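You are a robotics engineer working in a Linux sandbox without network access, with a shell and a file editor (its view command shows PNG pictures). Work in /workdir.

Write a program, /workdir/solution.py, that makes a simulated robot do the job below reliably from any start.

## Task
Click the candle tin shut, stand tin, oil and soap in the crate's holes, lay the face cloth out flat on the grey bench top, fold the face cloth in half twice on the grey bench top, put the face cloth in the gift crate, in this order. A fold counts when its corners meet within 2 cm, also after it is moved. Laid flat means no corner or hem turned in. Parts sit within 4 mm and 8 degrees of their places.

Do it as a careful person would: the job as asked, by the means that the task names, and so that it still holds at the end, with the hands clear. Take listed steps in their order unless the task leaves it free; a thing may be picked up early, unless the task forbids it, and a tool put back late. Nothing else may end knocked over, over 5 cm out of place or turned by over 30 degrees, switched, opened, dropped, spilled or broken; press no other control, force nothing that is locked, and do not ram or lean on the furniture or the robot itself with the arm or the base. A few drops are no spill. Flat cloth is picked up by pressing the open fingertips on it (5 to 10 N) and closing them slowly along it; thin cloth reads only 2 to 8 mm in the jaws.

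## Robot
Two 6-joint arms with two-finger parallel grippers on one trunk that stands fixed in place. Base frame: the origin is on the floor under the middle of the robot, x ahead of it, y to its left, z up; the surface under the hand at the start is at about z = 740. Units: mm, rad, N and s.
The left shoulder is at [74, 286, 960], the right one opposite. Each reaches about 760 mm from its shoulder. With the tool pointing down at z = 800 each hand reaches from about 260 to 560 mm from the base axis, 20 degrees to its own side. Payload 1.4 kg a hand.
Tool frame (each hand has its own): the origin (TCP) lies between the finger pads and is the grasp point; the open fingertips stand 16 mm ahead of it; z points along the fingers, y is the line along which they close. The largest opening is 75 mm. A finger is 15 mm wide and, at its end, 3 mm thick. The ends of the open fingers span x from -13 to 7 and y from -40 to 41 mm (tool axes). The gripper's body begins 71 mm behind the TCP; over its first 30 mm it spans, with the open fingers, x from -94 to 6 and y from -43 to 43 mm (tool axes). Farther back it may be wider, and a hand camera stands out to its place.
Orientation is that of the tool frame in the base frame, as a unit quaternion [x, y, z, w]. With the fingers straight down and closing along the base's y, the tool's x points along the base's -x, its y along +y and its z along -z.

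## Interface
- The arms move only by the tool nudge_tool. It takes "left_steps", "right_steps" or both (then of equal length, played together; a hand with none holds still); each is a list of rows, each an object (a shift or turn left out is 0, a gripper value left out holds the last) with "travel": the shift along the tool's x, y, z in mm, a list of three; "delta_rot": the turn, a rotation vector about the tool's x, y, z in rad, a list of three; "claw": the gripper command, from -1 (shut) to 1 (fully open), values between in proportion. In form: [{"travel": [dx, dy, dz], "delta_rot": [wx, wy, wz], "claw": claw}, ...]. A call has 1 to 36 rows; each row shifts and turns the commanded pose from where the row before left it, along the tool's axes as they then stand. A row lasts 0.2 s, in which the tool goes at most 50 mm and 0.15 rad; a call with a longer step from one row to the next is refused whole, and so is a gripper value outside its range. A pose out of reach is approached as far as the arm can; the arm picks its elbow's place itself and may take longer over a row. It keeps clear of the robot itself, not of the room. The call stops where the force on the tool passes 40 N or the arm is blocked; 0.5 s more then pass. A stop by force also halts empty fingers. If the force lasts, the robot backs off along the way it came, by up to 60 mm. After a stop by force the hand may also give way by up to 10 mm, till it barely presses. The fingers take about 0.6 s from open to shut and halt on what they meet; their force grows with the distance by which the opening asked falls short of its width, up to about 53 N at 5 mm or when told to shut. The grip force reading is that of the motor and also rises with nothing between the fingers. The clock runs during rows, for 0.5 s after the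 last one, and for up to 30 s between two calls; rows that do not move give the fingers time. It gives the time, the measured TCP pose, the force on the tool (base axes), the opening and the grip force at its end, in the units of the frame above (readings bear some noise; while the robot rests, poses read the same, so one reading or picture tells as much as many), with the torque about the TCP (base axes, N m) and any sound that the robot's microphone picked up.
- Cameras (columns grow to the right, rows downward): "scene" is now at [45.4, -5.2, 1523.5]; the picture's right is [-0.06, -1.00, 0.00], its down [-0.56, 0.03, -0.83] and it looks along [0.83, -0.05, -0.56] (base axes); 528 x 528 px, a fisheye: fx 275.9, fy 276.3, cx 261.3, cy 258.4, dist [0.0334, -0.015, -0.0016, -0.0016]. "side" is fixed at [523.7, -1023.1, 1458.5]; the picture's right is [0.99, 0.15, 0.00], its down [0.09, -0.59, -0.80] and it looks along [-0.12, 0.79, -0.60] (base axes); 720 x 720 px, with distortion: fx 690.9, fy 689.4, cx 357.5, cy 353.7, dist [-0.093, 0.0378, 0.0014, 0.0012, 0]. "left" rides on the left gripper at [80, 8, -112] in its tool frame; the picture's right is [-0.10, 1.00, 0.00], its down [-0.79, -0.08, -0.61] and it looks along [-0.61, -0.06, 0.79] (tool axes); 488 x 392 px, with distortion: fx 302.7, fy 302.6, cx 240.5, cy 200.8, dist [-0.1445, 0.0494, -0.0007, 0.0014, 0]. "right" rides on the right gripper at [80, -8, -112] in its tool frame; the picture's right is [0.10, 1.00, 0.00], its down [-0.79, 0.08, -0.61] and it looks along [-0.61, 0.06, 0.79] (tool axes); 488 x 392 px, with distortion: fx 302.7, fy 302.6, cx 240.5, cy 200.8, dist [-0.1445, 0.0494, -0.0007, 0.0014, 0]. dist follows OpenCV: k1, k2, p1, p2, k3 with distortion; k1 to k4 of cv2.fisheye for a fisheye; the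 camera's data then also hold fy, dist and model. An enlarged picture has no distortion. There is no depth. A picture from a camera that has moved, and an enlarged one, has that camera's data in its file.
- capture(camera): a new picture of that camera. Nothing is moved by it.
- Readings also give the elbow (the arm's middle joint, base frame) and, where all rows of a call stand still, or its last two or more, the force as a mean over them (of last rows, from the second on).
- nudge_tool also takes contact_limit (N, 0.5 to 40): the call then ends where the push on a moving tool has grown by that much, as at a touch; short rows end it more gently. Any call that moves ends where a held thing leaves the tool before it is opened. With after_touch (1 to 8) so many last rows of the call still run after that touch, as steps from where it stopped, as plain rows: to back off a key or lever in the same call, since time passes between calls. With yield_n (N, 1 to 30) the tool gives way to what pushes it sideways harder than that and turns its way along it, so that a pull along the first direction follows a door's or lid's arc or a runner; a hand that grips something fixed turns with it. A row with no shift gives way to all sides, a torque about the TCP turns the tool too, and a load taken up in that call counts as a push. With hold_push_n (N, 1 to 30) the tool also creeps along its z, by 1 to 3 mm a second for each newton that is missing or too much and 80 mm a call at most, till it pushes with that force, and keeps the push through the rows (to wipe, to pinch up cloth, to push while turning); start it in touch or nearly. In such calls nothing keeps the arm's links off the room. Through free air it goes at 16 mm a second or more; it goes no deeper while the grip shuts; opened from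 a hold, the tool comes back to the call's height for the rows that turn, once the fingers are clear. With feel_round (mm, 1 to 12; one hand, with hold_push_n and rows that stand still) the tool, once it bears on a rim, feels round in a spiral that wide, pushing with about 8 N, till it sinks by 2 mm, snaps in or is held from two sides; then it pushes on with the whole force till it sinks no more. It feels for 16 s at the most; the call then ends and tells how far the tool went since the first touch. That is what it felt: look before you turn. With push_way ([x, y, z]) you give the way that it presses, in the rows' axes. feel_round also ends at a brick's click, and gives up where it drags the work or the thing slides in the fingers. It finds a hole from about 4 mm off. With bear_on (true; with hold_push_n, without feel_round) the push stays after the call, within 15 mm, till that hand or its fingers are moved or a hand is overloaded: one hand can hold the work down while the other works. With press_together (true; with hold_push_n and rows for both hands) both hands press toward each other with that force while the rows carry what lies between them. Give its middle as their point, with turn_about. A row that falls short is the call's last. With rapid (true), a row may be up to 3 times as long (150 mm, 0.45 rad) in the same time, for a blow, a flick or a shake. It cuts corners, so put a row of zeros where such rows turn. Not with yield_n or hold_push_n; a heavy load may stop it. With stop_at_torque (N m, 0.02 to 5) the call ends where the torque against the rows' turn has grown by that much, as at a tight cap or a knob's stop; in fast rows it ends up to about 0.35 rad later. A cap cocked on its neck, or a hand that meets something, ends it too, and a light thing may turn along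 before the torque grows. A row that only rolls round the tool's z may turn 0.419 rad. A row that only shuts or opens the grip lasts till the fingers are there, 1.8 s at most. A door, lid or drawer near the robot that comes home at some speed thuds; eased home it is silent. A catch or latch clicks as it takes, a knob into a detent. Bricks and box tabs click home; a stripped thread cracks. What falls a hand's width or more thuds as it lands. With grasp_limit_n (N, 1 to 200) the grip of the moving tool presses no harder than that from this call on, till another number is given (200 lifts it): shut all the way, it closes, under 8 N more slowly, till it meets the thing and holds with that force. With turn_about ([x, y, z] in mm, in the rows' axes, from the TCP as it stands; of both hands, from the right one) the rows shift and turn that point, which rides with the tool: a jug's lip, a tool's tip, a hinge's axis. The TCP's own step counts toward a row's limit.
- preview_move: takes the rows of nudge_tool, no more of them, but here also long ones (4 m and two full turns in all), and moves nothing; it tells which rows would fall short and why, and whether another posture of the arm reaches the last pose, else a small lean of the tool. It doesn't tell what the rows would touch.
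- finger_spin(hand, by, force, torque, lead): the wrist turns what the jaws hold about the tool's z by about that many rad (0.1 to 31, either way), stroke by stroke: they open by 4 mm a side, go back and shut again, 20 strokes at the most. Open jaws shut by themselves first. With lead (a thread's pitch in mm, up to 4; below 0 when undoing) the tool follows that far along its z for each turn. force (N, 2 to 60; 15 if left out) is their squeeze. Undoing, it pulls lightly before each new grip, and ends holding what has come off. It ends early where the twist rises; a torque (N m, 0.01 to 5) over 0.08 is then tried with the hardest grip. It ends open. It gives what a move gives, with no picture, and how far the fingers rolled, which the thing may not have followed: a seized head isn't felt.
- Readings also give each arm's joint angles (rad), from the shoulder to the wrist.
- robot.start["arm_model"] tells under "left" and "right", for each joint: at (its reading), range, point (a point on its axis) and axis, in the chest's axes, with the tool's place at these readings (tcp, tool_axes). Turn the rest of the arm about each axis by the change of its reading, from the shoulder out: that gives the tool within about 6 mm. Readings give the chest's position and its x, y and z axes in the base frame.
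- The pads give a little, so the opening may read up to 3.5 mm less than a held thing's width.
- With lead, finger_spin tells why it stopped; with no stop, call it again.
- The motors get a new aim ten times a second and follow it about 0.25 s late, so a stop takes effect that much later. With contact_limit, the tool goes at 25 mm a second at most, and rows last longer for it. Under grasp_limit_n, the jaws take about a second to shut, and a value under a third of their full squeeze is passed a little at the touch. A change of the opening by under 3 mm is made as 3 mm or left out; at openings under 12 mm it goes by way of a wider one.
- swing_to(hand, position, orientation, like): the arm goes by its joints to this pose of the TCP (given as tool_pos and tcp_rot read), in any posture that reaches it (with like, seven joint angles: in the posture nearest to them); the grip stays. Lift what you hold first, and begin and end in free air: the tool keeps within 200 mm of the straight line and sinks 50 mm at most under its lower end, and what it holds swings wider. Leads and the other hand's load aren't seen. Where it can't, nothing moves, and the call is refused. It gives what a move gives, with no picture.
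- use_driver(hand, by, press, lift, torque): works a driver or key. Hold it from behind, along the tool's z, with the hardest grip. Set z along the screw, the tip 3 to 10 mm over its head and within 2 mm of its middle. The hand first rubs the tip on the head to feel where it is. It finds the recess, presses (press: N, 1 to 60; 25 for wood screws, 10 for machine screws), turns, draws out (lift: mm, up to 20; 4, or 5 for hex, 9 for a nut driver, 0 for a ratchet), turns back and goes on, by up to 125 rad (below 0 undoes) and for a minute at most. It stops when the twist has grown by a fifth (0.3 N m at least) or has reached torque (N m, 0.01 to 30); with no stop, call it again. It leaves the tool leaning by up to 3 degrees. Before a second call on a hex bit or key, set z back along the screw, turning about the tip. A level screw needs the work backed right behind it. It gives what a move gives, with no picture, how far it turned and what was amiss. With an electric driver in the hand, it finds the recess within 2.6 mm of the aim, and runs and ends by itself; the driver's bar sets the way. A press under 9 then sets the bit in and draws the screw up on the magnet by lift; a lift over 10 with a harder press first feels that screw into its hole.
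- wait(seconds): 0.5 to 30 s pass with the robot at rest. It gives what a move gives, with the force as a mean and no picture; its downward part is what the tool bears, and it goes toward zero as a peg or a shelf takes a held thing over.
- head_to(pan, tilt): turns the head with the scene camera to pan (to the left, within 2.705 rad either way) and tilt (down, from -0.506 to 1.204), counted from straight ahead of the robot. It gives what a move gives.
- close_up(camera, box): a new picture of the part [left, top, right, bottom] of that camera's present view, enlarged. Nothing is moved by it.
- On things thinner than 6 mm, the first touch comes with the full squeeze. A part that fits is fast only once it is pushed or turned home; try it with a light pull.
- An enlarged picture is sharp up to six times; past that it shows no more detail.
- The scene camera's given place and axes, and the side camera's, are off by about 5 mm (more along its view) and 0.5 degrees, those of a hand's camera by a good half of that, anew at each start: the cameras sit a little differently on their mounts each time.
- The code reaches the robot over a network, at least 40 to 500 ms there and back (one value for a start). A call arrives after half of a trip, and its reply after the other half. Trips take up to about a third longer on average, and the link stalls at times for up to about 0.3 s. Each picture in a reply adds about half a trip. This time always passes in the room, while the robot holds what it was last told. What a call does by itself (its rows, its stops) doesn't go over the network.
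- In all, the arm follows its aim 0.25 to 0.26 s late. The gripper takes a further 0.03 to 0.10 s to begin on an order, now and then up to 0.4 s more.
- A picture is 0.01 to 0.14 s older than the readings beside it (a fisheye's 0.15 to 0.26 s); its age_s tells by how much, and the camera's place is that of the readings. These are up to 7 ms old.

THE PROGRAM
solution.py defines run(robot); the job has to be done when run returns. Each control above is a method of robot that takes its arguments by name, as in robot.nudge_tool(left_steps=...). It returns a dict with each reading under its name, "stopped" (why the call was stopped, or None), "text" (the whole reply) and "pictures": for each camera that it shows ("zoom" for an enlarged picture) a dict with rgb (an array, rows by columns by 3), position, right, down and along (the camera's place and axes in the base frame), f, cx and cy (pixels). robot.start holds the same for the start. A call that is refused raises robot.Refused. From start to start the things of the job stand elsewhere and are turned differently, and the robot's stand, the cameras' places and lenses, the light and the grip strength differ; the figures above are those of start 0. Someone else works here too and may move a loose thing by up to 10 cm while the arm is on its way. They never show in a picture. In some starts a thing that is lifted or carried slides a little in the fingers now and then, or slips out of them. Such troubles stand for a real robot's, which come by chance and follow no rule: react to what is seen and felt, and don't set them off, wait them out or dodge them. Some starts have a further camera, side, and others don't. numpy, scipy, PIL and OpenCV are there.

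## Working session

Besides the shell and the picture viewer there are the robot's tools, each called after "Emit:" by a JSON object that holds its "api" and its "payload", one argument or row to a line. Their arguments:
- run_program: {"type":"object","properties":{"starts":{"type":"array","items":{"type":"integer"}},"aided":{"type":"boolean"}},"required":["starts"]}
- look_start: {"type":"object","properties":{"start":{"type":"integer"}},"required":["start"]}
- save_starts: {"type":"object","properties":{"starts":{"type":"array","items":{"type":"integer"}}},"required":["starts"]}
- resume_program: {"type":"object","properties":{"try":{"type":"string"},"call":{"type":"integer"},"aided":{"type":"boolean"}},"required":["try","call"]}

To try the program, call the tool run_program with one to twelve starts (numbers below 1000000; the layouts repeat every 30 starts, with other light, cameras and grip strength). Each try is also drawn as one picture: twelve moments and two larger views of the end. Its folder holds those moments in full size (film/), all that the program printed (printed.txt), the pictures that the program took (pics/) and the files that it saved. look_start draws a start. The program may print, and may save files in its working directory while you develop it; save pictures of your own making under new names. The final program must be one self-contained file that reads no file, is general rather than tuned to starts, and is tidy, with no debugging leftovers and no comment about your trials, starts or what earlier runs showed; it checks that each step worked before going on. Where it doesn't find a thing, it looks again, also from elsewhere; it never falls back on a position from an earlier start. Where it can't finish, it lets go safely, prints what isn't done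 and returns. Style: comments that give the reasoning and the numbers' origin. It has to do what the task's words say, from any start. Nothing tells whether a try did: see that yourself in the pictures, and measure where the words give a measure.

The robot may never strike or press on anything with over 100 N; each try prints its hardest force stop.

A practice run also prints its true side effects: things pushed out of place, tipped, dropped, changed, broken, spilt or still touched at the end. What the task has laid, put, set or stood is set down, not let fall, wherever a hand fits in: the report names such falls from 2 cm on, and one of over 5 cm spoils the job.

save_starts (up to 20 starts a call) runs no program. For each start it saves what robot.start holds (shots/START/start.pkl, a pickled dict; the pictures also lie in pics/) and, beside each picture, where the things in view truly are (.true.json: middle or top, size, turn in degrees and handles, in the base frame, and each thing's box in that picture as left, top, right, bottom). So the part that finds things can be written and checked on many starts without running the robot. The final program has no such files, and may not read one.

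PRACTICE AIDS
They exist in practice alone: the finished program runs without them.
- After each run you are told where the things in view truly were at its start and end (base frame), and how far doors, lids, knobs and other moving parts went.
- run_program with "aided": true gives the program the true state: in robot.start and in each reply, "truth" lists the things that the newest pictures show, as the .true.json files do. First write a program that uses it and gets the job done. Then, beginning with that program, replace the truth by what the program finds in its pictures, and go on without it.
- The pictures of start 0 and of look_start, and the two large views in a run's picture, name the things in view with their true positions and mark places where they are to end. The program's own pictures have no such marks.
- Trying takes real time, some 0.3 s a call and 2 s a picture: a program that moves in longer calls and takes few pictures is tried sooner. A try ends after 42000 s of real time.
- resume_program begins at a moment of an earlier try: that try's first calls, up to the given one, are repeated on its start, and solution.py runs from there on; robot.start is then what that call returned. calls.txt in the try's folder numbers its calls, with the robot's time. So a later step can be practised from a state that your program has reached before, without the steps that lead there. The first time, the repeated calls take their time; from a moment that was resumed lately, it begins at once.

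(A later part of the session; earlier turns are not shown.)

```bash
cd /workdir && for s in 3 24; do echo == $s; cut -c1-150 runs/030_start$s/log.txt | grep -v "adjust\|sight \|stop:" | tail -n +10 | head -90; done; tail -22 runs/030_start0/log.txt | cut -c1-150; ls runs/030_start13/ runs/030_start13/dbg | head -40; grep -n "close_up\|capture" runs/030_start13/calls.txt | sed -n 20,34p
```

```text
== 3
  55.0    true soap [ 0.9 -1.2] [740.0, 774.0] 0
  55.0    true lid [ 0.  -1.5] [740.0, 753.0] 0
  59.8 CHECKPOINT cal call 48
  61.0 crate [ 525.6 -333.6  740. ] [133.1   0. ] 0.90 moved [0.2 0.1]
  61.0 transfer lid right [ 300.3 -268.7  758.5] [ 0.5  0.  -0. ] -> [ 261.1 -358.2  798.5] [27.7  0.  -0. ] 0.00
  65.8 locate lid [ 296.3 -268.6  741.9] [-0.1  0. ] score 1.13 share 0.76
  71.5 gripped lid 55.00 off [1.  0.5 0.4] [0.1 0.9 3. ]
  73.0 hold lid 0.73 shift [ 0.2 -0.1 -0.3] lean 0.27 [0.1 0.1 0.3]
  75.3 hold lid 0.87 shift [-0.  -0.5 -0. ] lean 0.89 [0.2 0.1 0.3]
  75.3 locate open tin [ 259.  -358.   739.1] [-3.6  0. ] score 1.02 share 0.50
  75.3 seat open tin 0.76 shift [-2.1  0.2 -0.9] [-1.4  0. ]
  83.9 hold lid 0.60 shift [-0.5 -0.7 -0.9] lean 6.22 [0.3 0.2 0.4]
  83.9 locate open tin [ 257.7 -358.5  739.3] [-2.  0.] score 1.02 share 0.50
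  83.9 seat open tin 0.76 shift [-3.4 -0.3 -0.7] [0.3 0. ]
  87.8 entered 1 [-0.6  0.3 -0. ] [-0.9  0.   0.5]
  89.6 lowered lid [-0.2 -0.4  5.7] [-0.4 -0.5 -1.6] 
  91.5 hold lid 0.69 shift [ 0.1 -0.5  0.9] lean 3.69 [0.3 0.2 0.4]
  91.5 locate open tin [ 259.2 -358.4  738.9] [-1.7  0. ] score 1.05 share 0.47
  91.5 seat open tin 0.76 shift [-2.  -0.3 -1.1] [0.6 0. ]
  95.2 entered 1 [ 0.2  0.3 -0.4] [-0.6 -0.6  0.5]
  96.8 lowered lid [-1.  -0.2  8. ] [-0.4  0.4 -0.7] 
  98.6 hold lid 0.79 shift [-0.3 -0.6  0.6] lean 6.01 [0.2 0.1 0.3]
  98.6 locate open tin [ 257.7 -358.9  742.9] [-1.8  0. ] score 1.07 share 0.44
  98.6 seat open tin 0.76 shift [-3.5 -0.8  2.9] [0.5 0. ]
 102.6 entered 1 [-0.6 -0.   0. ] [0.2 0.3 0.3]
 104.8 lowered lid [ 0.7  1.  -1.3] [ 0.6 -0.7 -1.9] snap
 113.7 crate [ 525.7 -333.6  740. ] [133.1   0. ] 0.91 moved [ 0.1 -0. ]
 113.7 transfer tin right [ 261.1 -358.2  794. ] [27.7  0.  -0. ] -> [ 414.9 -303.1  799. ] [88.1  0.   0. ] 0.05
 118.6 locate tin [ 257.9 -359.3  741.6] [-4.7  0. ] score 1.09 share 0.62
 124.6 gripped tin 54.70 off [ 0.2  0.1 -0.6] [-0.3  0.6  0.6]
 126.1 hold tin 0.64 shift [ 0.3  0.3 -0.4] lean 0.61 [0.1 0.1 0.2]
 129.1 hold tin 0.76 shift [ 0.6 -0.3  0.2] lean 1.03 [0.1 0.1 0.2]
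 129.1 seat crate 0.95 shift [-3.5  2.8 -1.1] [0.2 0.4]
 137.2 entered 4 [ 1.4 -1.3  0.6] [-2.1 -0.7 -0.8]
 138.8 lowered tin [-0.5  0.8  1.9] [ 1.1 -0.1  1.7] snap
 141.7 seated tin 0.68 [ 0.6 -0.9  3. ] 0.63
 148.7 crate [ 525.7 -333.7  740. ] [133.1   0. ] 0.89 moved [-0. -0.]
 148.7 transfer oil right [ 233.5 -285.4  792. ] [60.4  0.   0. ] -> [ 463.8 -257.4  797. ] [-76.9   0.    0. ] 0.00
 154.6 locate oil [ 230.8 -283.7  740.5] [0.3 0. ] score 0.77 share 0.49
 161.7 gripped oil 26.90 off [-0.   0.9 -0.9] [-0.6  0.2  0.8]
 163.3 hold oil 0.47 shift [ 0.  -0.7  0.3] lean 0.47 [1.1 0.6 1.6]
 168.1 hold oil 0.70 shift [0.3 0.  0.4] lean 0.34 [1.1 0.6 1.6]
 168.1 seat crate 0.92 shift [-3.6 -1.8 -1. ] [-0.1  0.7]
 175.8 entered 4 [ 0.5 -1.   0.2] [-2.1  0.6 -1.2]
 177.9 lowered oil [0.  0.2 0.2] [ 0.  -0.4  1. ] snap
 181.4 seated oil 0.59 [-0.1 -0.5  0.2] 0.55
 186.3 crate [ 525.7 -333.7  740. ] [133.2   0. ] 0.89 moved [-0. -0.]
 186.3 transfer soap right [ 277.9 -485.   776.5] [31.1  0.   0. ] -> [ 506.8 -217.   781.5] [-46.8   0.    0. ] 0.34
 191.4 locate soap [ 274.9 -486.1  741. ] [31.  0.] score 1.13 share 0.89
 197.6 gripped soap 33.10 off [ 0.2 -0.  -1. ] [ 0.1  0.4 -0.6]
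 199.1 hold soap 0.84 shift [-0.4 -0.  -0.6] lean 0.67 [0.1 0.1 0.2]
 202.7 hold soap 0.73 shift [-0.1  0.   0.4] lean 0.38 [0.2 0.1 0.2]
 202.7 seat crate 0.92 shift [-2.5 -0.7 -1. ] [-0.1  0.2]
 212.5 hold soap 0.76 shift [ 0.2 -0.2 -0.2] lean 0.46 [0.2 0.1 0.2]
 212.5 seat crate 0.91 shift [-3.1  1.  -0.2] [0.1 0.1]
 220.3 entered 4 [-1.6 -0.1 -2.3] [ 3.3  0.5 -1.5]
 222.3 lowered soap [0.2 0.6 0.1] [-0.5 -1.3  1.4] snap
 225.4 seated soap 0.78 [0.6 0.4 1.4] 0.10
 231.1 crate [ 525.6 -333.6  740. ] [133.2   0. ] 0.87 moved [-0.  0.]
 233.5 CHECKPOINT filled call 158
 234.8 crate [ 525.6 -333.6  740. ] [133.2   0. ] 0.88 moved [-0.  0.]
== 24
  49.0    true soap [-0.4  0.5] [740.0, 774.0] 0
  49.0    true lid [ 0.2 -0.2] [740.0, 753.0] 0
  52.6 CHECKPOINT cal call 49
  53.7 crate [722.5 -22.1 740. ] [-64.8   0. ] 0.90 moved [0.2 0.3]
  53.7 transfer lid right [ 668.5 -263.4  758.9] [ 0.3 37.2 -0. ] -> [325.   23.9 798.9] [46.2 37.2 -0. ] 0.65
  59.0 locate lid [ 672.  -266.8  738. ] [0.4 0. ] score 1.08 share 0.78
  64.0 gripped lid 55.00 off [ 1.3 -0.3 -0.2] [ 2.6 -1.   1.8]
  65.4 hold lid 0.94 shift [-0.8  0.2 -0.1] lean 0.56 [0.2 0.2 0.1]
  68.6 hold lid 0.81 shift [-0.3  0.3  0.4] lean 0.55 [0.2 0.3 0.1]
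  68.6 locate open tin [326.7  33.  741.8] [3.8 0. ] score 1.01 share 0.67
  68.6 seat open tin 0.84 shift [-2.7  4.5  1.8] [2.6 0. ]
  75.3 entered 4 [2.3 3.3 2.8] [0.  0.  3.2]
  76.4 lowered lid [0.4 0.4 4.7] [0.7 0.8 0.2] 
  78.8 pushed 11 [ 4.7  4.6 -2.3] [-1.5 -2.9 11.2] 
  81.2 pushed 18 [13.  14.8 -4.3] [-2.4 -3.4 17.5] 
  90.9 crate [722.5 -22.1 740. ] [-64.8   0. ] 0.91 moved [ 0. -0.]
  90.9 locate tin [335.5  37.1 740. ] [-1.3  0. ] score 1.04 share 0.61
  96.3 locate tin [330.   37.5 742.5] [-0.5  0. ] score 1.06 share 0.56
 102.4 pressed 19 [-1.2  0.5 -3.9] [ 1.9 -0.6 21.2] snap
 108.5 crate [722.5 -22.1 740. ] [-64.8   0. ] 0.90 moved [0. 0.]
 108.5 transfer oil right [ 485.1 -188.1  792. ] [105.  -0.   0.] -> [ 447.6 -126.3  792. ] [99.1  0.   0. ] 0.26
 116.5 locate oil [ 480.9 -188.9  739.1] [0.4 0. ] score 0.81 share 0.54
 122.8 gripped oil 26.70 off [-0.3 -0.  -0.9] [-0.2  0.7  2.4]
 124.2 hold oil 0.68 shift [-0.5  0.8 -1.4] lean 0.94 [0.3 1.2 1.5]
 125.6 hold oil 0.58 shift [-0.2  0.6  0.6] lean 0.62 [0.3 1.3 1.8]
 129.8 lowered oil [-0.4  0.5 -1.1] [-1.8 -1.4  0.4] snap
 139.8 crate [722.5 -22.1 740. ] [-64.8   0. ] 0.89 moved [ 0. -0.]
 139.8 drag left [589.   68.7 780.8] [25.2 43.   0. ] [722.5 -22.1 740. ] [-64.8   0. ] -> [ 667.8 -101.2  740. ] [-120.6    0. ] 2.20
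 151.8 wall 5.80 [-2.2  0.8  0.1]
 155.1 dragged 5.80 [ 6.8 -2.4  1. ] [ 666.2 -102.5  741.6] [-121.4    0.6]
 164.9 crate [669.4 -97.7 740. ] [-120.6    0. ] 0.87 moved [3.2 4.8]
 164.9 transfer tin right [330.9  32.7 794.4] [43.7 37.2 -0. ] -> [ 664.9 -214.2  799.4] [14.4 37.2  0. ] 0.65
 170.4 locate tin [332.7  40.3 741.5] [-3.8  0. ] score 0.99 share 0.52
 176.2 gripped tin 54.70 off [ 2.3  0.1 -0.9] [0.4 0.  2.6]
 177.6 hold tin 0.60 shift [-0.8 -0.3 -0.6] lean 1.17 [0.1 0.1 0.1]
 180.9 hold tin 0.68 shift [ 0.3 -0.6  0.4] lean 0.25 [0.1 0.1 0.1]
 180.9 seat crate 0.78 shift [-0.2  0.4 -2. ] [0.5 0.4]
 188.4 entered 3 [2.2 3.4 5.8] [-0.6 -0.5  7.3]
 189.4 lowered tin [-0.8 -1.2 15.8] [-3.8 -1.3  0.8] snap
 191.0 hold tin 0.61 shift [-0.1  0.2  0.1] lean 0.86 [0.1 0.1 0.1]
 191.0 seat crate 0.74 shift [-0.  -0.6 -0.9] [0.4 0.5]
 198.5 entered 3 [ 0.9 -1.9  1.4] [-3.3 -0.3 -0.5]
 200.4 lowered tin [-0.2  0.6 -1. ] [-2.5 -0.1  0.6] snap
 203.2 seated tin 0.77 [-1.9 -2.8  0.8] 0.58
 208.9 crate [669.6 -97.5 740. ] [-120.6    0. ] 0.85 moved [0.2 0.2]
 208.9 transfer oil right [ 443.  -127.8  792.8] [24.1 30.9  0. ] -> [ 609.7 -176.   797.8] [-30.6  30.9   0. ] 0.54
 213.7 locate oil [ 450.9 -126.9  739.4] [24.5  0. ] score 0.82 share 0.44
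 220.1 gripped oil 26.70 off [ 1.9  0.8 -0.7] [-0.8  0.   2.6]
 221.5 hold oil 0.64 shift [-0.   0.2 -0.7] lean 0.24 [0.1 1.  0.4]
 224.2 hold oil 0.74 shift [-0.9 -0.1 -1.3] lean 0.34 [0.1 0.9 0.4]
 224.2 seat crate 0.90 shift [-1.2 -2.7 -2. ] [0.  0.3]
 231.0 entered 3 [ 0.3  2.  -0.3] [ 2.2  0.1 -0.7]
 232.9 lowered oil [-0.5 -1.2  0.4] [3.5 1.1 1.8] snap
 235.9 seated oil 0.79 [0.8 0.6 0.2] 0.41
 241.4 crate [669.9 -97.5 740. ] [-120.6    0. ] 0.86 moved [0.3 0. ]
 241.4 transfer soap right [ 582.7 -284.1  777.6] [-33.2  17.2  -0. ] -> [ 562.1 -150.3  782.6] [59.4 17.2  0. ] 0.61
 245.9 locate soap [ 581.6 -288.8  738. ] [-33.   0.] score 1.09 share 0.70
 251.5 gripped soap 33.10 off [ 2.2  0.4 -1.6] [-1.9 -0.5 -0.1]
 252.9 hold soap 0.72 shift [ 1.6 -0.6  1.1] lean 0.66 [0.2 0.1 0.2]
 256.4 hold soap 0.82 shift [-0.1  0.2  0.2] lean 0.03 [0.2 0.1 0.2]
 256.4 seat crate 0.92 shift [-1.5  2.1 -2.4] [0.3 0.7]
 264.0 entered 3 [-1.2  2.9  5.8] [ 2.5  1.2 11.6]
 265.2 lowered soap [ 0.   0.  17.1] [2.5 0.6 4.5] snap
 266.8 hold soap 0.82 shift [ 0.1  0.3 -0.1] lean 0.48 [0.2 0.1 0.2]
 266.8 seat crate 0.93 shift [-0.6  0.5 -2.2] [0.2 0.7]
 274.0 entered 3 [ 0.7 -1.6  5.1] [-5.3 -0.6  5.7]
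 275.0 lowered soap [ 0.6 -0.2 16.6] [-5.8 -1.   0.6] snap
 276.6 hold soap 0.84 shift [-0.2 -0.   0.3] lean 0.77 [0.2 0.1 0.2]
 276.6 seat crate 0.93 shift [-0.5  0.6 -2.6] [0.2 0.7]
 283.6 entered 3 [5.3 2.2 6.4] [ 3.4 -0.4  8.7]
 284.7 lowered soap [-0.4 -0.8 17. ] [-3.5 -0.8  2.5] snap
 286.4 hold soap 0.85 shift [0.2 0.1 0. ] lean 0.51 [0.2 0.1 0.2]
 286.4 seat crate 0.92 shift [-0.5  0.6 -2.5] [0.2 0.6]
 293.8 entered 3 [-1.3  1.1 -2.3] [ 2.5  0.3 -0.9]
 295.6 lowered soap [-0.7  0.5  0.2] [2.1 0.6 1.6] snap
 298.4 seated soap 0.70 [-0.5 -1.8  1.3] 0.60
 304.7 crate [670.  -97.5 740. ] [-120.6    0. ] 0.86 moved [0.1 0. ]
 306.7 CHECKPOINT filled call 206
 307.8 crate [669.8 -97.7 740. ] [-120.6    0. ] 0.86 moved [-0.2 -0.2]
 307.8 drag left [699.9  46.  779.6] [-30.6  51.6   0. ] [669.8 -97.7 740. ] [-120.6    0. ] -> [722.5 -22.1 740. ] [-64.8   0. ] 1.31
 319.8 wall 5.80 [ 4.3 -1.2  0.2]
 323.0 dragged 5.80 [-3.3  0.3  1. ] [721.7 -24.3 739.7] [-65.    0.4]
 332.5 crate [720.2 -32.4 740. ] [-66.3   0. ] 0.90 moved [-1.6 -8.1]
 354.0    stop: stopped in row 2 (right hand): the force on the tool changed by as much as was asked; the  [] 525.8213692045338
 354.0 lowered soap [ 0.7  0.2 18.3] [3.3 0.  1.2] snap
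 356.0 hold soap 0.73 shift [-1.  -0.1 -0.2] lean 1.27 [0.4 0.2 0.1]
 356.0 seat crate 0.85 shift [ 2.8 -1.5  2.9] [0.7 0.6]
 365.0 entered 1 [ 4.2 -1.5  6. ] [ 3.3 -0.4  3.9]
 366.5    stop: stopped in row 3 (right hand): the force on the tool changed by as much as was asked; the  [] 526.4501068466378
 366.5 lowered soap [ 1.4 -0.4 17.2] [ 2.1 -0.2  1.5] snap
 368.4 hold soap 0.75 shift [-0.6 -0.3 -0.4] lean 1.47 [0.4 0.3 0.1]
 368.4 seat crate 0.51 shift [ 6.6 -0.7  2.5] [-1.4  1. ]
 377.7 entered 2 [ 4.8 -1.5  5.8] [ 1.8 -0.3  3.5]
 379.4    stop: stopped in row 3 (right hand): the force on the tool changed by as much as was asked; the  [] 525.5746088512819
 379.4 lowered soap [ 2.8 -0.5 17.5] [ 2.8 -0.5  1.4] snap
 381.6 hold soap 0.75 shift [-0.3 -0.  -0.4] lean 1.64 [0.4 0.3 0.1]
 381.6 seat crate 0.49 shift [13.  -1.1  2.9] [-0.2  1.2]
 390.9 entered 1 [ 0.6 -2.   4.7] [-0.8 -0.9  7.7]
 392.5    stop: stopped in row 3 (right hand): the force on the tool changed by as much as was asked; the  [] 526.3755932868728
 392.5 lowered soap [ 0.4  0.5 16. ] [-2.3  0.   2.2] snap
 397.5 hold soap 0.77 shift [-0.9  0.7 -0.3] lean 0.59 [0.4 0.2 0.1]
 402.7    stop: stopped in row 6 (right hand): the force on the tool changed by as much as was asked; the  [] 539.1660344230283
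 402.7 lowered soap [ 5.5 -2.   2.9] [ 0.6 -1.2 -1.5] snap
 406.2 trouble the soap did not go into its place
 406.2 TIMEOUT
runs/030_start13/:
calls.txt
dbg
film
film.png
log.txt
pics
printed.txt
solution.py
state_cal.pkl

runs/030_start13/dbg:
001_bench.jpg
002_crate.jpg
003_crate.jpg
004_crate.jpg
005_crate.jpg
006_crate.jpg
007_crate.jpg
008_crate.jpg
009_crate.jpg
010_crate.jpg
011_crate.jpg
012_crate.jpg
013_crate.jpg
014_bench.jpg
015_crate.jpg
016_oil.jpg
017_oil.jpg
018_soap.jpg
019_open_tin.jpg
020_lid.jpg
021_open_tin.jpg
022_open_tin.jpg
023_crate.jpg
024_lid.jpg
025_lid.jpg
026_lid.jpg
027_lid.jpg
028_lid.jpg
34:34 56.0 s capture
35:35 56.6 s close_up
37:37 59.8 s capture
38:38 60.5 s close_up
40:40 64.9 s capture
42:42 67.1 s close_up
43:43 68.0 s capture
44:44 68.7 s close_up
45:45 69.8 s close_up
46:46 70.7 s close_up
47:47 71.5 s close_up
48:48 72.4 s close_up
49:49 73.2 s close_up
51:51 78.3 s capture
52:52 79.0 s close_up
```

```bash
cd /workdir && cat src/30_robot.py src/45_finding.py
```

```text
# --------------------------------------------------------------- the robot
ROW_TRAVEL, ROW_TURN, CALL_ROWS = 44.0, 0.135, 36       # a little under a row's limits
CLEARANCE = 22.0                                        # kept from everything on the way


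def slight(x):
    """The pose made of a small shift x[:3] and turn x[3:]."""
    return pose(x[..., :3], rotmat(x[..., 3:]))


def slightness(T):
    return np.concatenate([T[..., :3, 3], rotvec(T[..., :3, :3])], -1)


def between(A, B, n):
    """n poses in a straight line from A (left out) to B."""
    s = np.arange(1, n + 1)[:, None] / n
    return pose(A[:3, 3] + s * (B - A)[:3, 3], A[:3, :3] @ rotmat(s * rotvec(A[:3, :3].T @ B[:3, :3])))


def rows_needed(A, B, step):
    return np.maximum(norm((B - A)[..., :3, 3]) / step,
                      norm(rotvec(np.swapaxes(A[..., :3, :3], -1, -2) @ B[..., :3, :3])) / ROW_TURN)


def claw_for(opening):
    return float(np.clip(2 * opening / WIDE_OPEN - 1, -1, 1))


class Arm:
    """What an arm's motors read and where it truly is. The two differ by `errors`: an offset of
    each joint (6), a shift of the arm's foot (3) and a shift and turn of its camera (6)."""

    def __init__(self, name, side, start):
        self.name, self.side, self.errors = name, side, np.zeros(15)
        self.note(start)
        self.lens = start["pictures"][name]
        self.given_mount = inv(self.read) @ camera_pose(self.lens)
        self.held, self.grip = None, None       # a thing in the fingers, and its pose in the tool frame

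    def note(self, reply):
        self.read = pose(reply[self.name + "_tool_pos"], Rotation.from_quat(reply[self.name + "_tcp_rot"]).as_matrix())
        self.opening, self.force = reply[self.name + "_grip_width"], np.array(reply[self.name + "_force"])

    def true(self, read, errors):
        return shifted(forward(self.side, inverse(self.side, read) + errors[:6])[-1], errors[6:9])

    def joints(self, T):
        """The readings at which the TCP is truly at T."""
        return inverse(self.side, shifted(T, -self.errors[6:9])) - self.errors[:6]

    def at_joints(self, q):
        return shifted(forward(self.side, q + self.errors[:6])[-1], self.errors[6:9])

    @property
    def T(self):
        return self.true(self.read, self.errors)

    @property
    def mount(self):
        return self.given_mount @ slight(self.errors[9:])

    @property
    def rest(self):
        """Beside the robot, where the arm hides nothing from the head camera."""
        way = 1.4 * self.side
        return pose(arm_base(self.side) + at_height(200 * heading(way), 40), tool(way, 0.1))

    def slack(self, T):
        """How far (rad) the joints stay from their stops at T; below zero it is out of reach."""
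        q = self.joints(T)
        return np.minimum(q - JOINT_RANGE[:, 0], JOINT_RANGE[:, 1] - q).min(-1)

    def hand(self, opening=None):
        """Spheres that cover the hand and what it holds, in the tool frame."""
        spheres = hand_spheres(self.side, self.opening if opening is None else opening)
        return np.vstack([spheres, moved_spheres(self.grip, self.held.spheres())]) if self.held else spheres

    def links(self, T):
        return link_spheres(self.side, shifted(T, -self.errors[6:9])) + np.r_[self.errors[6:9], 0]

    def body(self, T, opening=None):
        return np.concatenate([self.links(T), moved_spheres(T, self.hand(opening))], -2)


class Rig:
    """The robot, and what it knows of the room: the bench, and the places of the things on it."""

    def __init__(self, robot):
        self.robot = robot
        self.arms = [Arm("left", 1, robot.start), Arm("right", -1, robot.start)]
        self.head_error, self.head_picture = np.zeros(6), None
        self.bench, self.places, self.cloth = None, {}, []
        self.lid_on, self.tin_shut, self.heard = False, False, ""
        self.crate_home = None                  # where the crate stood before it was slid
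        self.time, self.truth, self.start = 0.0, robot.start.get("truth"), robot.start  #D
        DEBUG["rig"] = self  #D

    def other(self, arm):
        return self.arms[arm is self.arms[0]]

    def note(self, reply):
        for arm in self.arms:
            arm.note(reply)
        self.heard += str(reply.get("heard", ""))
        self.time, self.reply, self.truth = reply["time_s"], reply, reply.get("truth")  #D
        return reply

    # Pictures

    def picture(self, camera, box=None):
        if box is None:
            reply = self.robot.capture(camera=camera)
        else:
            reply = self.robot.close_up(camera=camera, box=[float(b) for b in box])
        self.truth = reply.get("truth")  #D
        return reply["pictures"][camera if box is None else "zoom"]

    def head_view(self, picture):
        return View(picture, camera_pose(picture) @ slight(self.head_error), self.bench)

    def overview(self):
        self.head_picture = self.picture("scene")
        return self.head_view(self.head_picture)

    def close_view(self, point, half):
        """The head camera's enlarged picture of `half` mm all round a point."""
        return self.head_view(self.picture("scene", self.head_view(self.head_picture).box(point, half)))

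    def hand_view(self, arm, box=None):
        picture = self.picture(arm.name, box)
        arm.read = camera_pose(picture) @ inv(arm.given_mount)
        return View(picture, arm.T @ arm.mount, self.bench, [apply(arm.T, h) for h in hand_hulls(arm.opening)])

    def hand_close_view(self, arm, point, half):
        """A hand camera's enlarged picture of `half` mm all round a point."""
        return self.hand_view(arm, View(arm.lens, arm.T @ arm.mount).box(point, half))

    # Room

    def furniture(self):
        x, y = BENCH
        return [solid(self.bench, (-x, x), (-y, y), (-60, 0)), self.wall()]

    def wall(self):
        """It stands right behind the bench."""
        return solid(self.bench, (BENCH[0], 900), (-2000, 2000), (-700, 900))

    def things(self, but=()):
        return [s for thing, T in self.places.items() if thing not in but for s in thing.solids(T)]

    def room(self, arm, T, opening=None, beside=None, solids=None):
        """The least gap that an arm, with its TCP at T, keeps from the room (or the given solids),
        the robot's body and the other arm (whose TCP is at `beside`)."""
        body, other = arm.body(T, opening), self.other(arm)
        solids = self.furniture() + self.things() + self.cloth if solids is None else solids
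        gaps = [gap(body, solids), gap(body[..., 4:, :], OWN_BODY), gap_between(body[..., :3, :], body[..., 12:, :]),
                apart(arm, T, other, other.T if beside is None else beside, opening)]
        return np.min(gaps, 0)

    # Motion

    def play(self, tracks, claws=None, **options):
        """Takes each hand through its true poses, one a row. Tells whether the robot stopped early."""
        steps = {}
        for arm, track in tracks.items():
            aims = np.concatenate([arm.read[None], forward(arm.side, arm.joints(np.asarray(track)))[-1]])
            moves = inv(aims[:-1]) @ aims[1:]
            steps[arm.name + "_steps"] = rows = [
                {"travel": m[:3, 3].tolist(), "delta_rot": rotvec(m[:3, :3]).tolist()} for m in moves]
            for row, claw in zip(rows, [] if claws is None else claws):
                if claw is not None:
                    row["claw"] = float(claw)
        for first in range(0, len(rows), CALL_ROWS):
            reply = self.note(self.robot.nudge_tool(
                **{key: value[first:first + CALL_ROWS] for key, value in steps.items()}, **options))
            short = [key for key in reply if "out of reach" in key]
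            if reply["stopped"] or short:
                log("   stop:", (reply["stopped"] or "")[:90], short, apart(self.arms[0], self.arms[0].T, self.arms[1], self.arms[1].T))  #D
                return True
        return False

    def move(self, goals, step=ROW_TRAVEL, opening=None, rest=0, **options):
        """Takes each hand in straight lines through its goal or list of goals, `step` mm a row,
        and lets it rest for so many rows. Tells whether the robot stopped early."""
        ways = {arm: np.concatenate([arm.T[None], np.reshape(goal, (-1, 4, 4))]) for arm, goal in goals.items()}
        counts = np.ceil(np.max([rows_needed(w[:-1], w[1:], step) for w in ways.values()], 0) + 1e-6).astype(int)
        tracks = {arm: np.concatenate([between(A, B, n) for A, B, n in zip(w, w[1:], counts)] + [w[-1:]] * rest)
                  for arm, w in ways.items()}
        return self.play(tracks, [None if opening is None else claw_for(opening)], **options)

    def still(self, arms, claws, **options):
        """Rows that only work the fingers, or push."""
        rows = [{} if claw is None else {"claw": float(claw)} for claw in claws]
        return self.note(self.robot.nudge_tool(**{arm.name + "_steps": rows for arm in arms}, **options))

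    def route(self, arm, start, goal, opening, beside):
        """Joint angles that lead to a goal, clear of everything; the shortest of straight, raised
        and random ways, or None. Near its ends a way may be as tight as they are."""
        ends = np.array([start, goal])
        low, high = JOINT_RANGE.T
        q0, q1 = arm.joints(ends)
        rng = np.random.default_rng(0)

        def raised(T, up):
            return np.clip(arm.joints(shifted(T, UP * up)), low + 0.05, high - 0.05)

        ways = [[q0, raised(start, a), raised(goal, b), q1] for a in (0, 40, 90, 150) for b in (0, 40, 90, 150)]
        for _ in range(80):
            a, b = raised(start, rng.uniform(0, 90)), raised(goal, rng.uniform(0, 90))
            via = a + (b - a) * rng.uniform(0.2, 0.8) + rng.normal(0, 0.3, 6) - (0, 0.3, 0, 0, 0, 0)
            ways.append([q0, a, np.clip(via, low + 0.05, high - 0.05), b, q1])
        tight = np.minimum(self.room(arm, ends, opening, beside), CLEARANCE) - 2
        fallback, shortfall = None, CLEARANCE / 2
        for way in sorted(ways, key=lambda w: norm(np.diff(w, axis=0) * (3, 3, 2, 1, 1, 1)).sum()):
            fine = np.vstack([np.linspace(a, b, int(abs(b - a).max() / 0.02) + 2) for a, b in zip(way, way[1:])])
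            T = arm.at_joints(fine[::2])
            wanted = (tight[:, None] + 0.3 * norm(T[:, :3, 3] - ends[:, None, :3, 3])).min(0)
            room = self.room(arm, T, opening, beside)
            short = (np.minimum(wanted, CLEARANCE) - room).max()
            if short <= 0:
                return fine
            if short < shortfall and room.min() >= min(tight.min(), CLEARANCE / 2):
                fallback, shortfall = fine, short
        return fallback

    def timed(self, arm, q, rows=0, step=ROW_TRAVEL):
        """One pose a row along joint angles, over at least so many rows."""
        T = arm.at_joints(q)
        gone = np.r_[0, np.cumsum(rows_needed(T[:-1], T[1:], step) + 1e-9)]
        at = np.linspace(0, gone[-1], max(rows, int(gone[-1]) + 1) + 1)[1:]
        return arm.at_joints(np.stack([np.interp(at, gone, column) for column in q.T], -1))

    def together(self, goals, opening, step):
        """Tracks on which both hands go to their goals at once, or None."""
        ways = {arm: self.route(arm, arm.T, T, opening, self.other(arm).rest) for arm, T in goals.items()}
        if any(q is None for q in ways.values()):
            return None
        rows = max(len(self.timed(arm, q, 0, step)) for arm, q in ways.items())
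        (a, A), (b, B) = tracks = [(arm, self.timed(arm, q, rows, step)) for arm, q in ways.items()]
        gaps = apart(a, np.r_[a.T[None], A], b, np.r_[b.T[None], B], opening)
        return [dict(tracks)] if gaps.min() > min(CLEARANCE, gaps[0] - 3, gaps[-1] - 3) else None

    def in_turn(self, legs, opening, step):
        """Tracks for a list of (arm, goal), one after the other, or None."""
        at, batches = {arm: arm.T for arm in self.arms}, []
        for arm, goal in legs:
            other = self.other(arm)
            if apart(arm, goal, other, at[other], opening) < 3:
                return None
            q = self.route(arm, at[arm], goal, opening, at[other])
            if q is None:
                return None
            at[arm] = goal
            batches.append({arm: self.timed(arm, q, 0, step)})
        return batches

    def travel(self, goals, opening=None, step=ROW_TRAVEL):
        """Takes hands to their goals through free air: together where they keep apart, else in
        turn, and with a hand that is in the way sent to its rest first."""
        goals = {arm: T for arm, T in goals.items() if rows_needed(arm.T, T, step) > 0.3 or opening is not None}
        if not goals:
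            return
        width = max([arm.opening for arm in goals] + [opening or 0])
        orders = [list(legs) for legs in permutations(goals.items())]
        orders += [[(self.other(legs[0][0]), self.other(legs[0][0]).rest)] + legs for legs in orders]
        batches = self.together(goals, width, step) if len(goals) == 2 else None
        for legs in orders:
            batches = batches or self.in_turn(legs, width, step)
        if not batches:
            raise Trouble("no clear way for the arms")
        for tracks in batches:
            if self.play(tracks, [claw_for(opening)] if opening is not None and set(tracks) <= set(goals) else None):
                raise Trouble("an arm was stopped on its way")

    def park(self, *arms):
        self.travel({arm: arm.rest for arm in arms or self.arms})


def apart(a, A, b, B, opening=None):
    """The gap between two arms with their TCPs at A and B. Their links count as 25 mm thicker,
    since the robot itself halts arms that come near each other."""
    def body(arm, T, hand):
        return np.concatenate([arm.links(T) + (0, 0, 0, 12.5), moved_spheres(T, hand)], -2)

    shape = np.broadcast_shapes(A.shape, B.shape)
    A, B = (np.broadcast_to(T, shape).reshape(-1, 4, 4) for T in (A, B))
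    rough = np.array([(-15, 0, -35, 95), (-50, 0, -100, 75), (65, 0, -118, 48)])
    gaps = gap_between(body(a, A, rough), body(b, B, rough))
    for i in np.nonzero(gaps < CLEARANCE)[0]:
        gaps[i] = gap_between(body(a, A[i], a.hand(opening)), body(b, B[i], b.hand(opening)))
    return gaps.reshape(shape[:-2])


# ------------------------------------------------- finding the small things
LYING = pose(0 * UP, turn(1, np.pi / 2))
TURNED = np.array([15, 15, 0, 0, 0, 0.3])       # how a cube of unknown turn may be off
PLACED = np.array([4, 4, 3, 0.015, 0.015, 0.03])        # how a known thing may be off for a hand's camera


def evidence_for(rig, view, thing):
    """+1 where a pixel has the thing's colour, -1 on the bare bench, 0 where it tells nothing."""
    found, per_mm = view.mask(thing.colour), view.focal[0] / (view.eye[2] - TABLE)
    if thing.colour == "copper":        # the crate's wood and the floor are of much the same colour
        crate = grown(view.silhouette(CRATE.bodies(rig.places[CRATE])), 2)
        found = np.where(crate, view.mask("dark copper"), found & view.over_bench(8))
    if thing in (OPEN_TIN, TIN, OIL):   # wax, labels and the bottle's cap
        trim = view.mask("cream") & view.over_bench(0) | view.mask("black") & (thing is OIL)
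        found = found | (trim & grown(found, 25 * per_mm))
    others = [body for other, T in rig.places.items() if other is not thing and other.colour == thing.colour
              for body in other.bodies(T)]
    return 1.0 * (found & view.over_bench(60) & ~view.silhouette(others)) - view.mask("grey")


def postures(thing, xy, tipped=False):
    """The ways in which a thing may rest with its middle over xy."""
    if tipped:
        return [standing(xy, yaw, TABLE + thing.radius) @ LYING @ pose(-thing.middle) for yaw in np.arange(16) * np.pi / 8]
    return [standing(xy, yaw) for yaw in ((0, 0.52, -0.52) if thing.square else (0,))]


def locate(rig, view, thing, guesses, reach, height=0.0):
    """The fit of a thing that rests within `reach` mm of one of the guesses, or None. Close up, its
    size also tells its height, which may seem off by `height` mm."""
    evidence = evidence_for(rig, view, thing)
    T, score = max((slide_onto(view, evidence, thing, T, reach) for T in guesses), key=lambda found: found[1])
    if score < 0.4:
        log("locate", thing.name, fmt(T), "score", score)  #D
        return None
    spread = (0, 15, 15, 0.3, 0, 0) if lean_of(T) > 0.6 else TURNED if thing.square else LEVEL
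    spread = np.add(spread, height * np.r_[abs(T[2, :3]), 0, 0, 0])
    fit = fit_edges(view, thing, T, spread, rig.things(but=[thing]), evidence, 8)
    log("locate", thing.name, fmt(fit.T), "score", score, "share", fit.share)  #D
    merit = (fit.share + score) / 2
    return fit._replace(share=merit) if fit.share > 0.27 and merit > 0.52 else None


def sightings(rig, view, thing):
    """The middles of the largest patches of a thing's colour that are no other thing's."""
    found, _ = blobs(cv2.morphologyEx(np.uint8(evidence_for(rig, view, thing) > 0), cv2.MORPH_OPEN, np.ones((2, 2))))
    spots = [(area, view.on_level(centre, TABLE + thing.height / 2)) for area, centre, _ in found[:4]]
    return [spot for area, spot in spots if area > 0.5 * (thing.radius * view.scale(spot)) ** 2]


def identify(rig, view, zoom, wanted):
    """Looks closely, by `zoom`, at each patch of the wanted things' colours and notes what it is.
    A thing counts as tipped over only if that fits clearly better."""
    for thing in wanted:
        for spot in [] if thing in rig.places else sightings(rig, view, thing):
            kinds = [kind for kind in wanted if kind.colour == thing.colour and kind not in rig.places]
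            if not kinds or distance(spot, rig.things(but=[CRATE])) < 10:
                continue
            close = zoom(spot, 85)
            fits = []
            for kind, tipped in product(kinds, (False, True)):
                if not tipped or kind in (TIN, OIL) and max([0] + [merit for merit, _, _ in fits]) < 0.75:
                    fit = locate(rig, close, kind, postures(kind, spot, tipped), 35)
                    fits += [(fit.share - 0.1 * tipped, kind, fit.T)] if fit else []
            if fits:
                _, kind, T = max(fits, key=lambda found: found[0])
                rig.places[kind] = T


def lookouts(rig, points):
    """Yields hands and poses from which the most of the points not yet seen show above the fingers."""
    rng, n, choices = np.random.default_rng(3), 1500, []
    for arm in rig.arms:
        way = rng.uniform(-1.2, 1.2, n)
        tcp = at_height(arm_base(arm.side)[:2] + rng.uniform(180, 520, (n, 1)) * heading(way), TABLE + rng.uniform(150, 280, n))
        T = pose(tcp, tool(way + rng.uniform(-1.9, 1.9, n), rng.uniform(-0.3, 0.3, n)))
        T = T[arm.slack(T) > 0.15]
        T = T[rig.room(arm, T, WIDE_OPEN, rig.other(arm).rest) > 35]
        local = apply(inv(T @ arm.mount), points)
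        across, down = local[..., 0] / local[..., 2], local[..., 1] / local[..., 2]
        choices += zip([arm] * len(T), T, (abs(across) < 0.65) & (down > -0.52) & (down < 0) & (local[..., 2] > 0))
    unseen = np.ones(len(points), bool)
    for _ in range(6):
        arm, T, seen = max(choices, key=lambda choice: (choice[2] & unseen).sum())
        if (seen & unseen).any():
            unseen &= ~seen
            yield arm, T


def still_there(rig, view, thing):
    """Whether a thing is where it was; one that the view doesn't show is taken to be."""
    T = rig.places[thing]
    corners = np.vstack(thing.bodies(T))
    if view.hidden(corners[::5], OWN_BODY + rig.things(but=[thing, CRATE])).mean() > 0.3:
        return True
    found, score = slide_onto(view, evidence_for(rig, view, thing), thing, T, 12)
    return score > 0.3 and norm((found - T)[:3, 3]) < 10


def track_crate(rig):
    """Notes where the crate now stands; what stands in its holes goes with it."""
    old = rig.places[CRATE]
    seated = [thing for thing in (TIN, OIL, SOAP) if is_seated(rig, thing)]
    kept = {thing: inv(old) @ rig.places.pop(thing) for thing in seated}
    try:
        view = rig.close_view(old[:3, 3], 230)
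        evidence, contents = wood_evidence(view, 40), [s for thing, T in kept.items() for s in thing.solids(old @ T)]
        fit = fit_edges(view, CRATE, old, LEVEL, rig.things(but=[CRATE]) + contents + rig.cloth, evidence, 8)
        if fit.share < 0.6:
            fit = find_crate(rig, near=old)[0]
        rig.places[CRATE] = standing(fit.T[:2, 3], yaw_of(fit.T))
        log("crate", fmt(fit.T), fit.share, "moved", (fit.T - old)[:2, 3])  #D
    finally:
        rig.places.update({thing: rig.places[CRATE] @ T for thing, T in kept.items()})


def seat_of(rig, thing):
    return rig.places[CRATE] @ pose(at_height(HOLES[thing.name], CRATE.FLOOR))


def is_seated(rig, thing):
    return thing.name in HOLES and thing in rig.places and norm((rig.places[thing] - seat_of(rig, thing))[:3, 3]) < 0.5


def look_round(rig, wanted):
    """Brings the places of the crate and of the wanted things up to date, since someone may have
    moved them. What the head cannot see, the hands look for. Gives the things that are not found."""
    rig.park()
    rig.note(rig.robot.wait(seconds=0.5))
    track_crate(rig)
    view = rig.overview()
    rig.cloth = Outline(view).solids()
    for thing in wanted:
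        if thing in rig.places and not is_seated(rig, thing) and not still_there(rig, view, thing):
            del rig.places[thing]
    identify(rig, view, rig.close_view, wanted)
    if set(wanted) - set(rig.places):
        grid = np.stack(np.meshgrid(*[np.arange(30 - half, half - 20, 40) for half in BENCH]), -1).reshape(-1, 2)
        points = apply(rig.bench, at_height(grid, 5))
        points = points[np.min([norm(points - arm_base(side)) for side in (1, -1)], 0) < 780]
        sight = points + np.linspace(0.03, 0.3, 20)[:, None, None] * (view.eye - points)
        behind = distance(sight, OWN_BODY + rig.things() + rig.cloth).min(0) < 30
        for arm, T in lookouts(rig, points[behind]):
            rig.travel({arm: T, rig.other(arm): rig.other(arm).rest}, WIDE_OPEN)
            identify(rig, rig.hand_view(arm), lambda spot, half: rig.hand_close_view(arm, spot, half), wanted)
            if not set(wanted) - set(rig.places):
                break
    return [thing for thing in wanted if thing not in rig.places]
```

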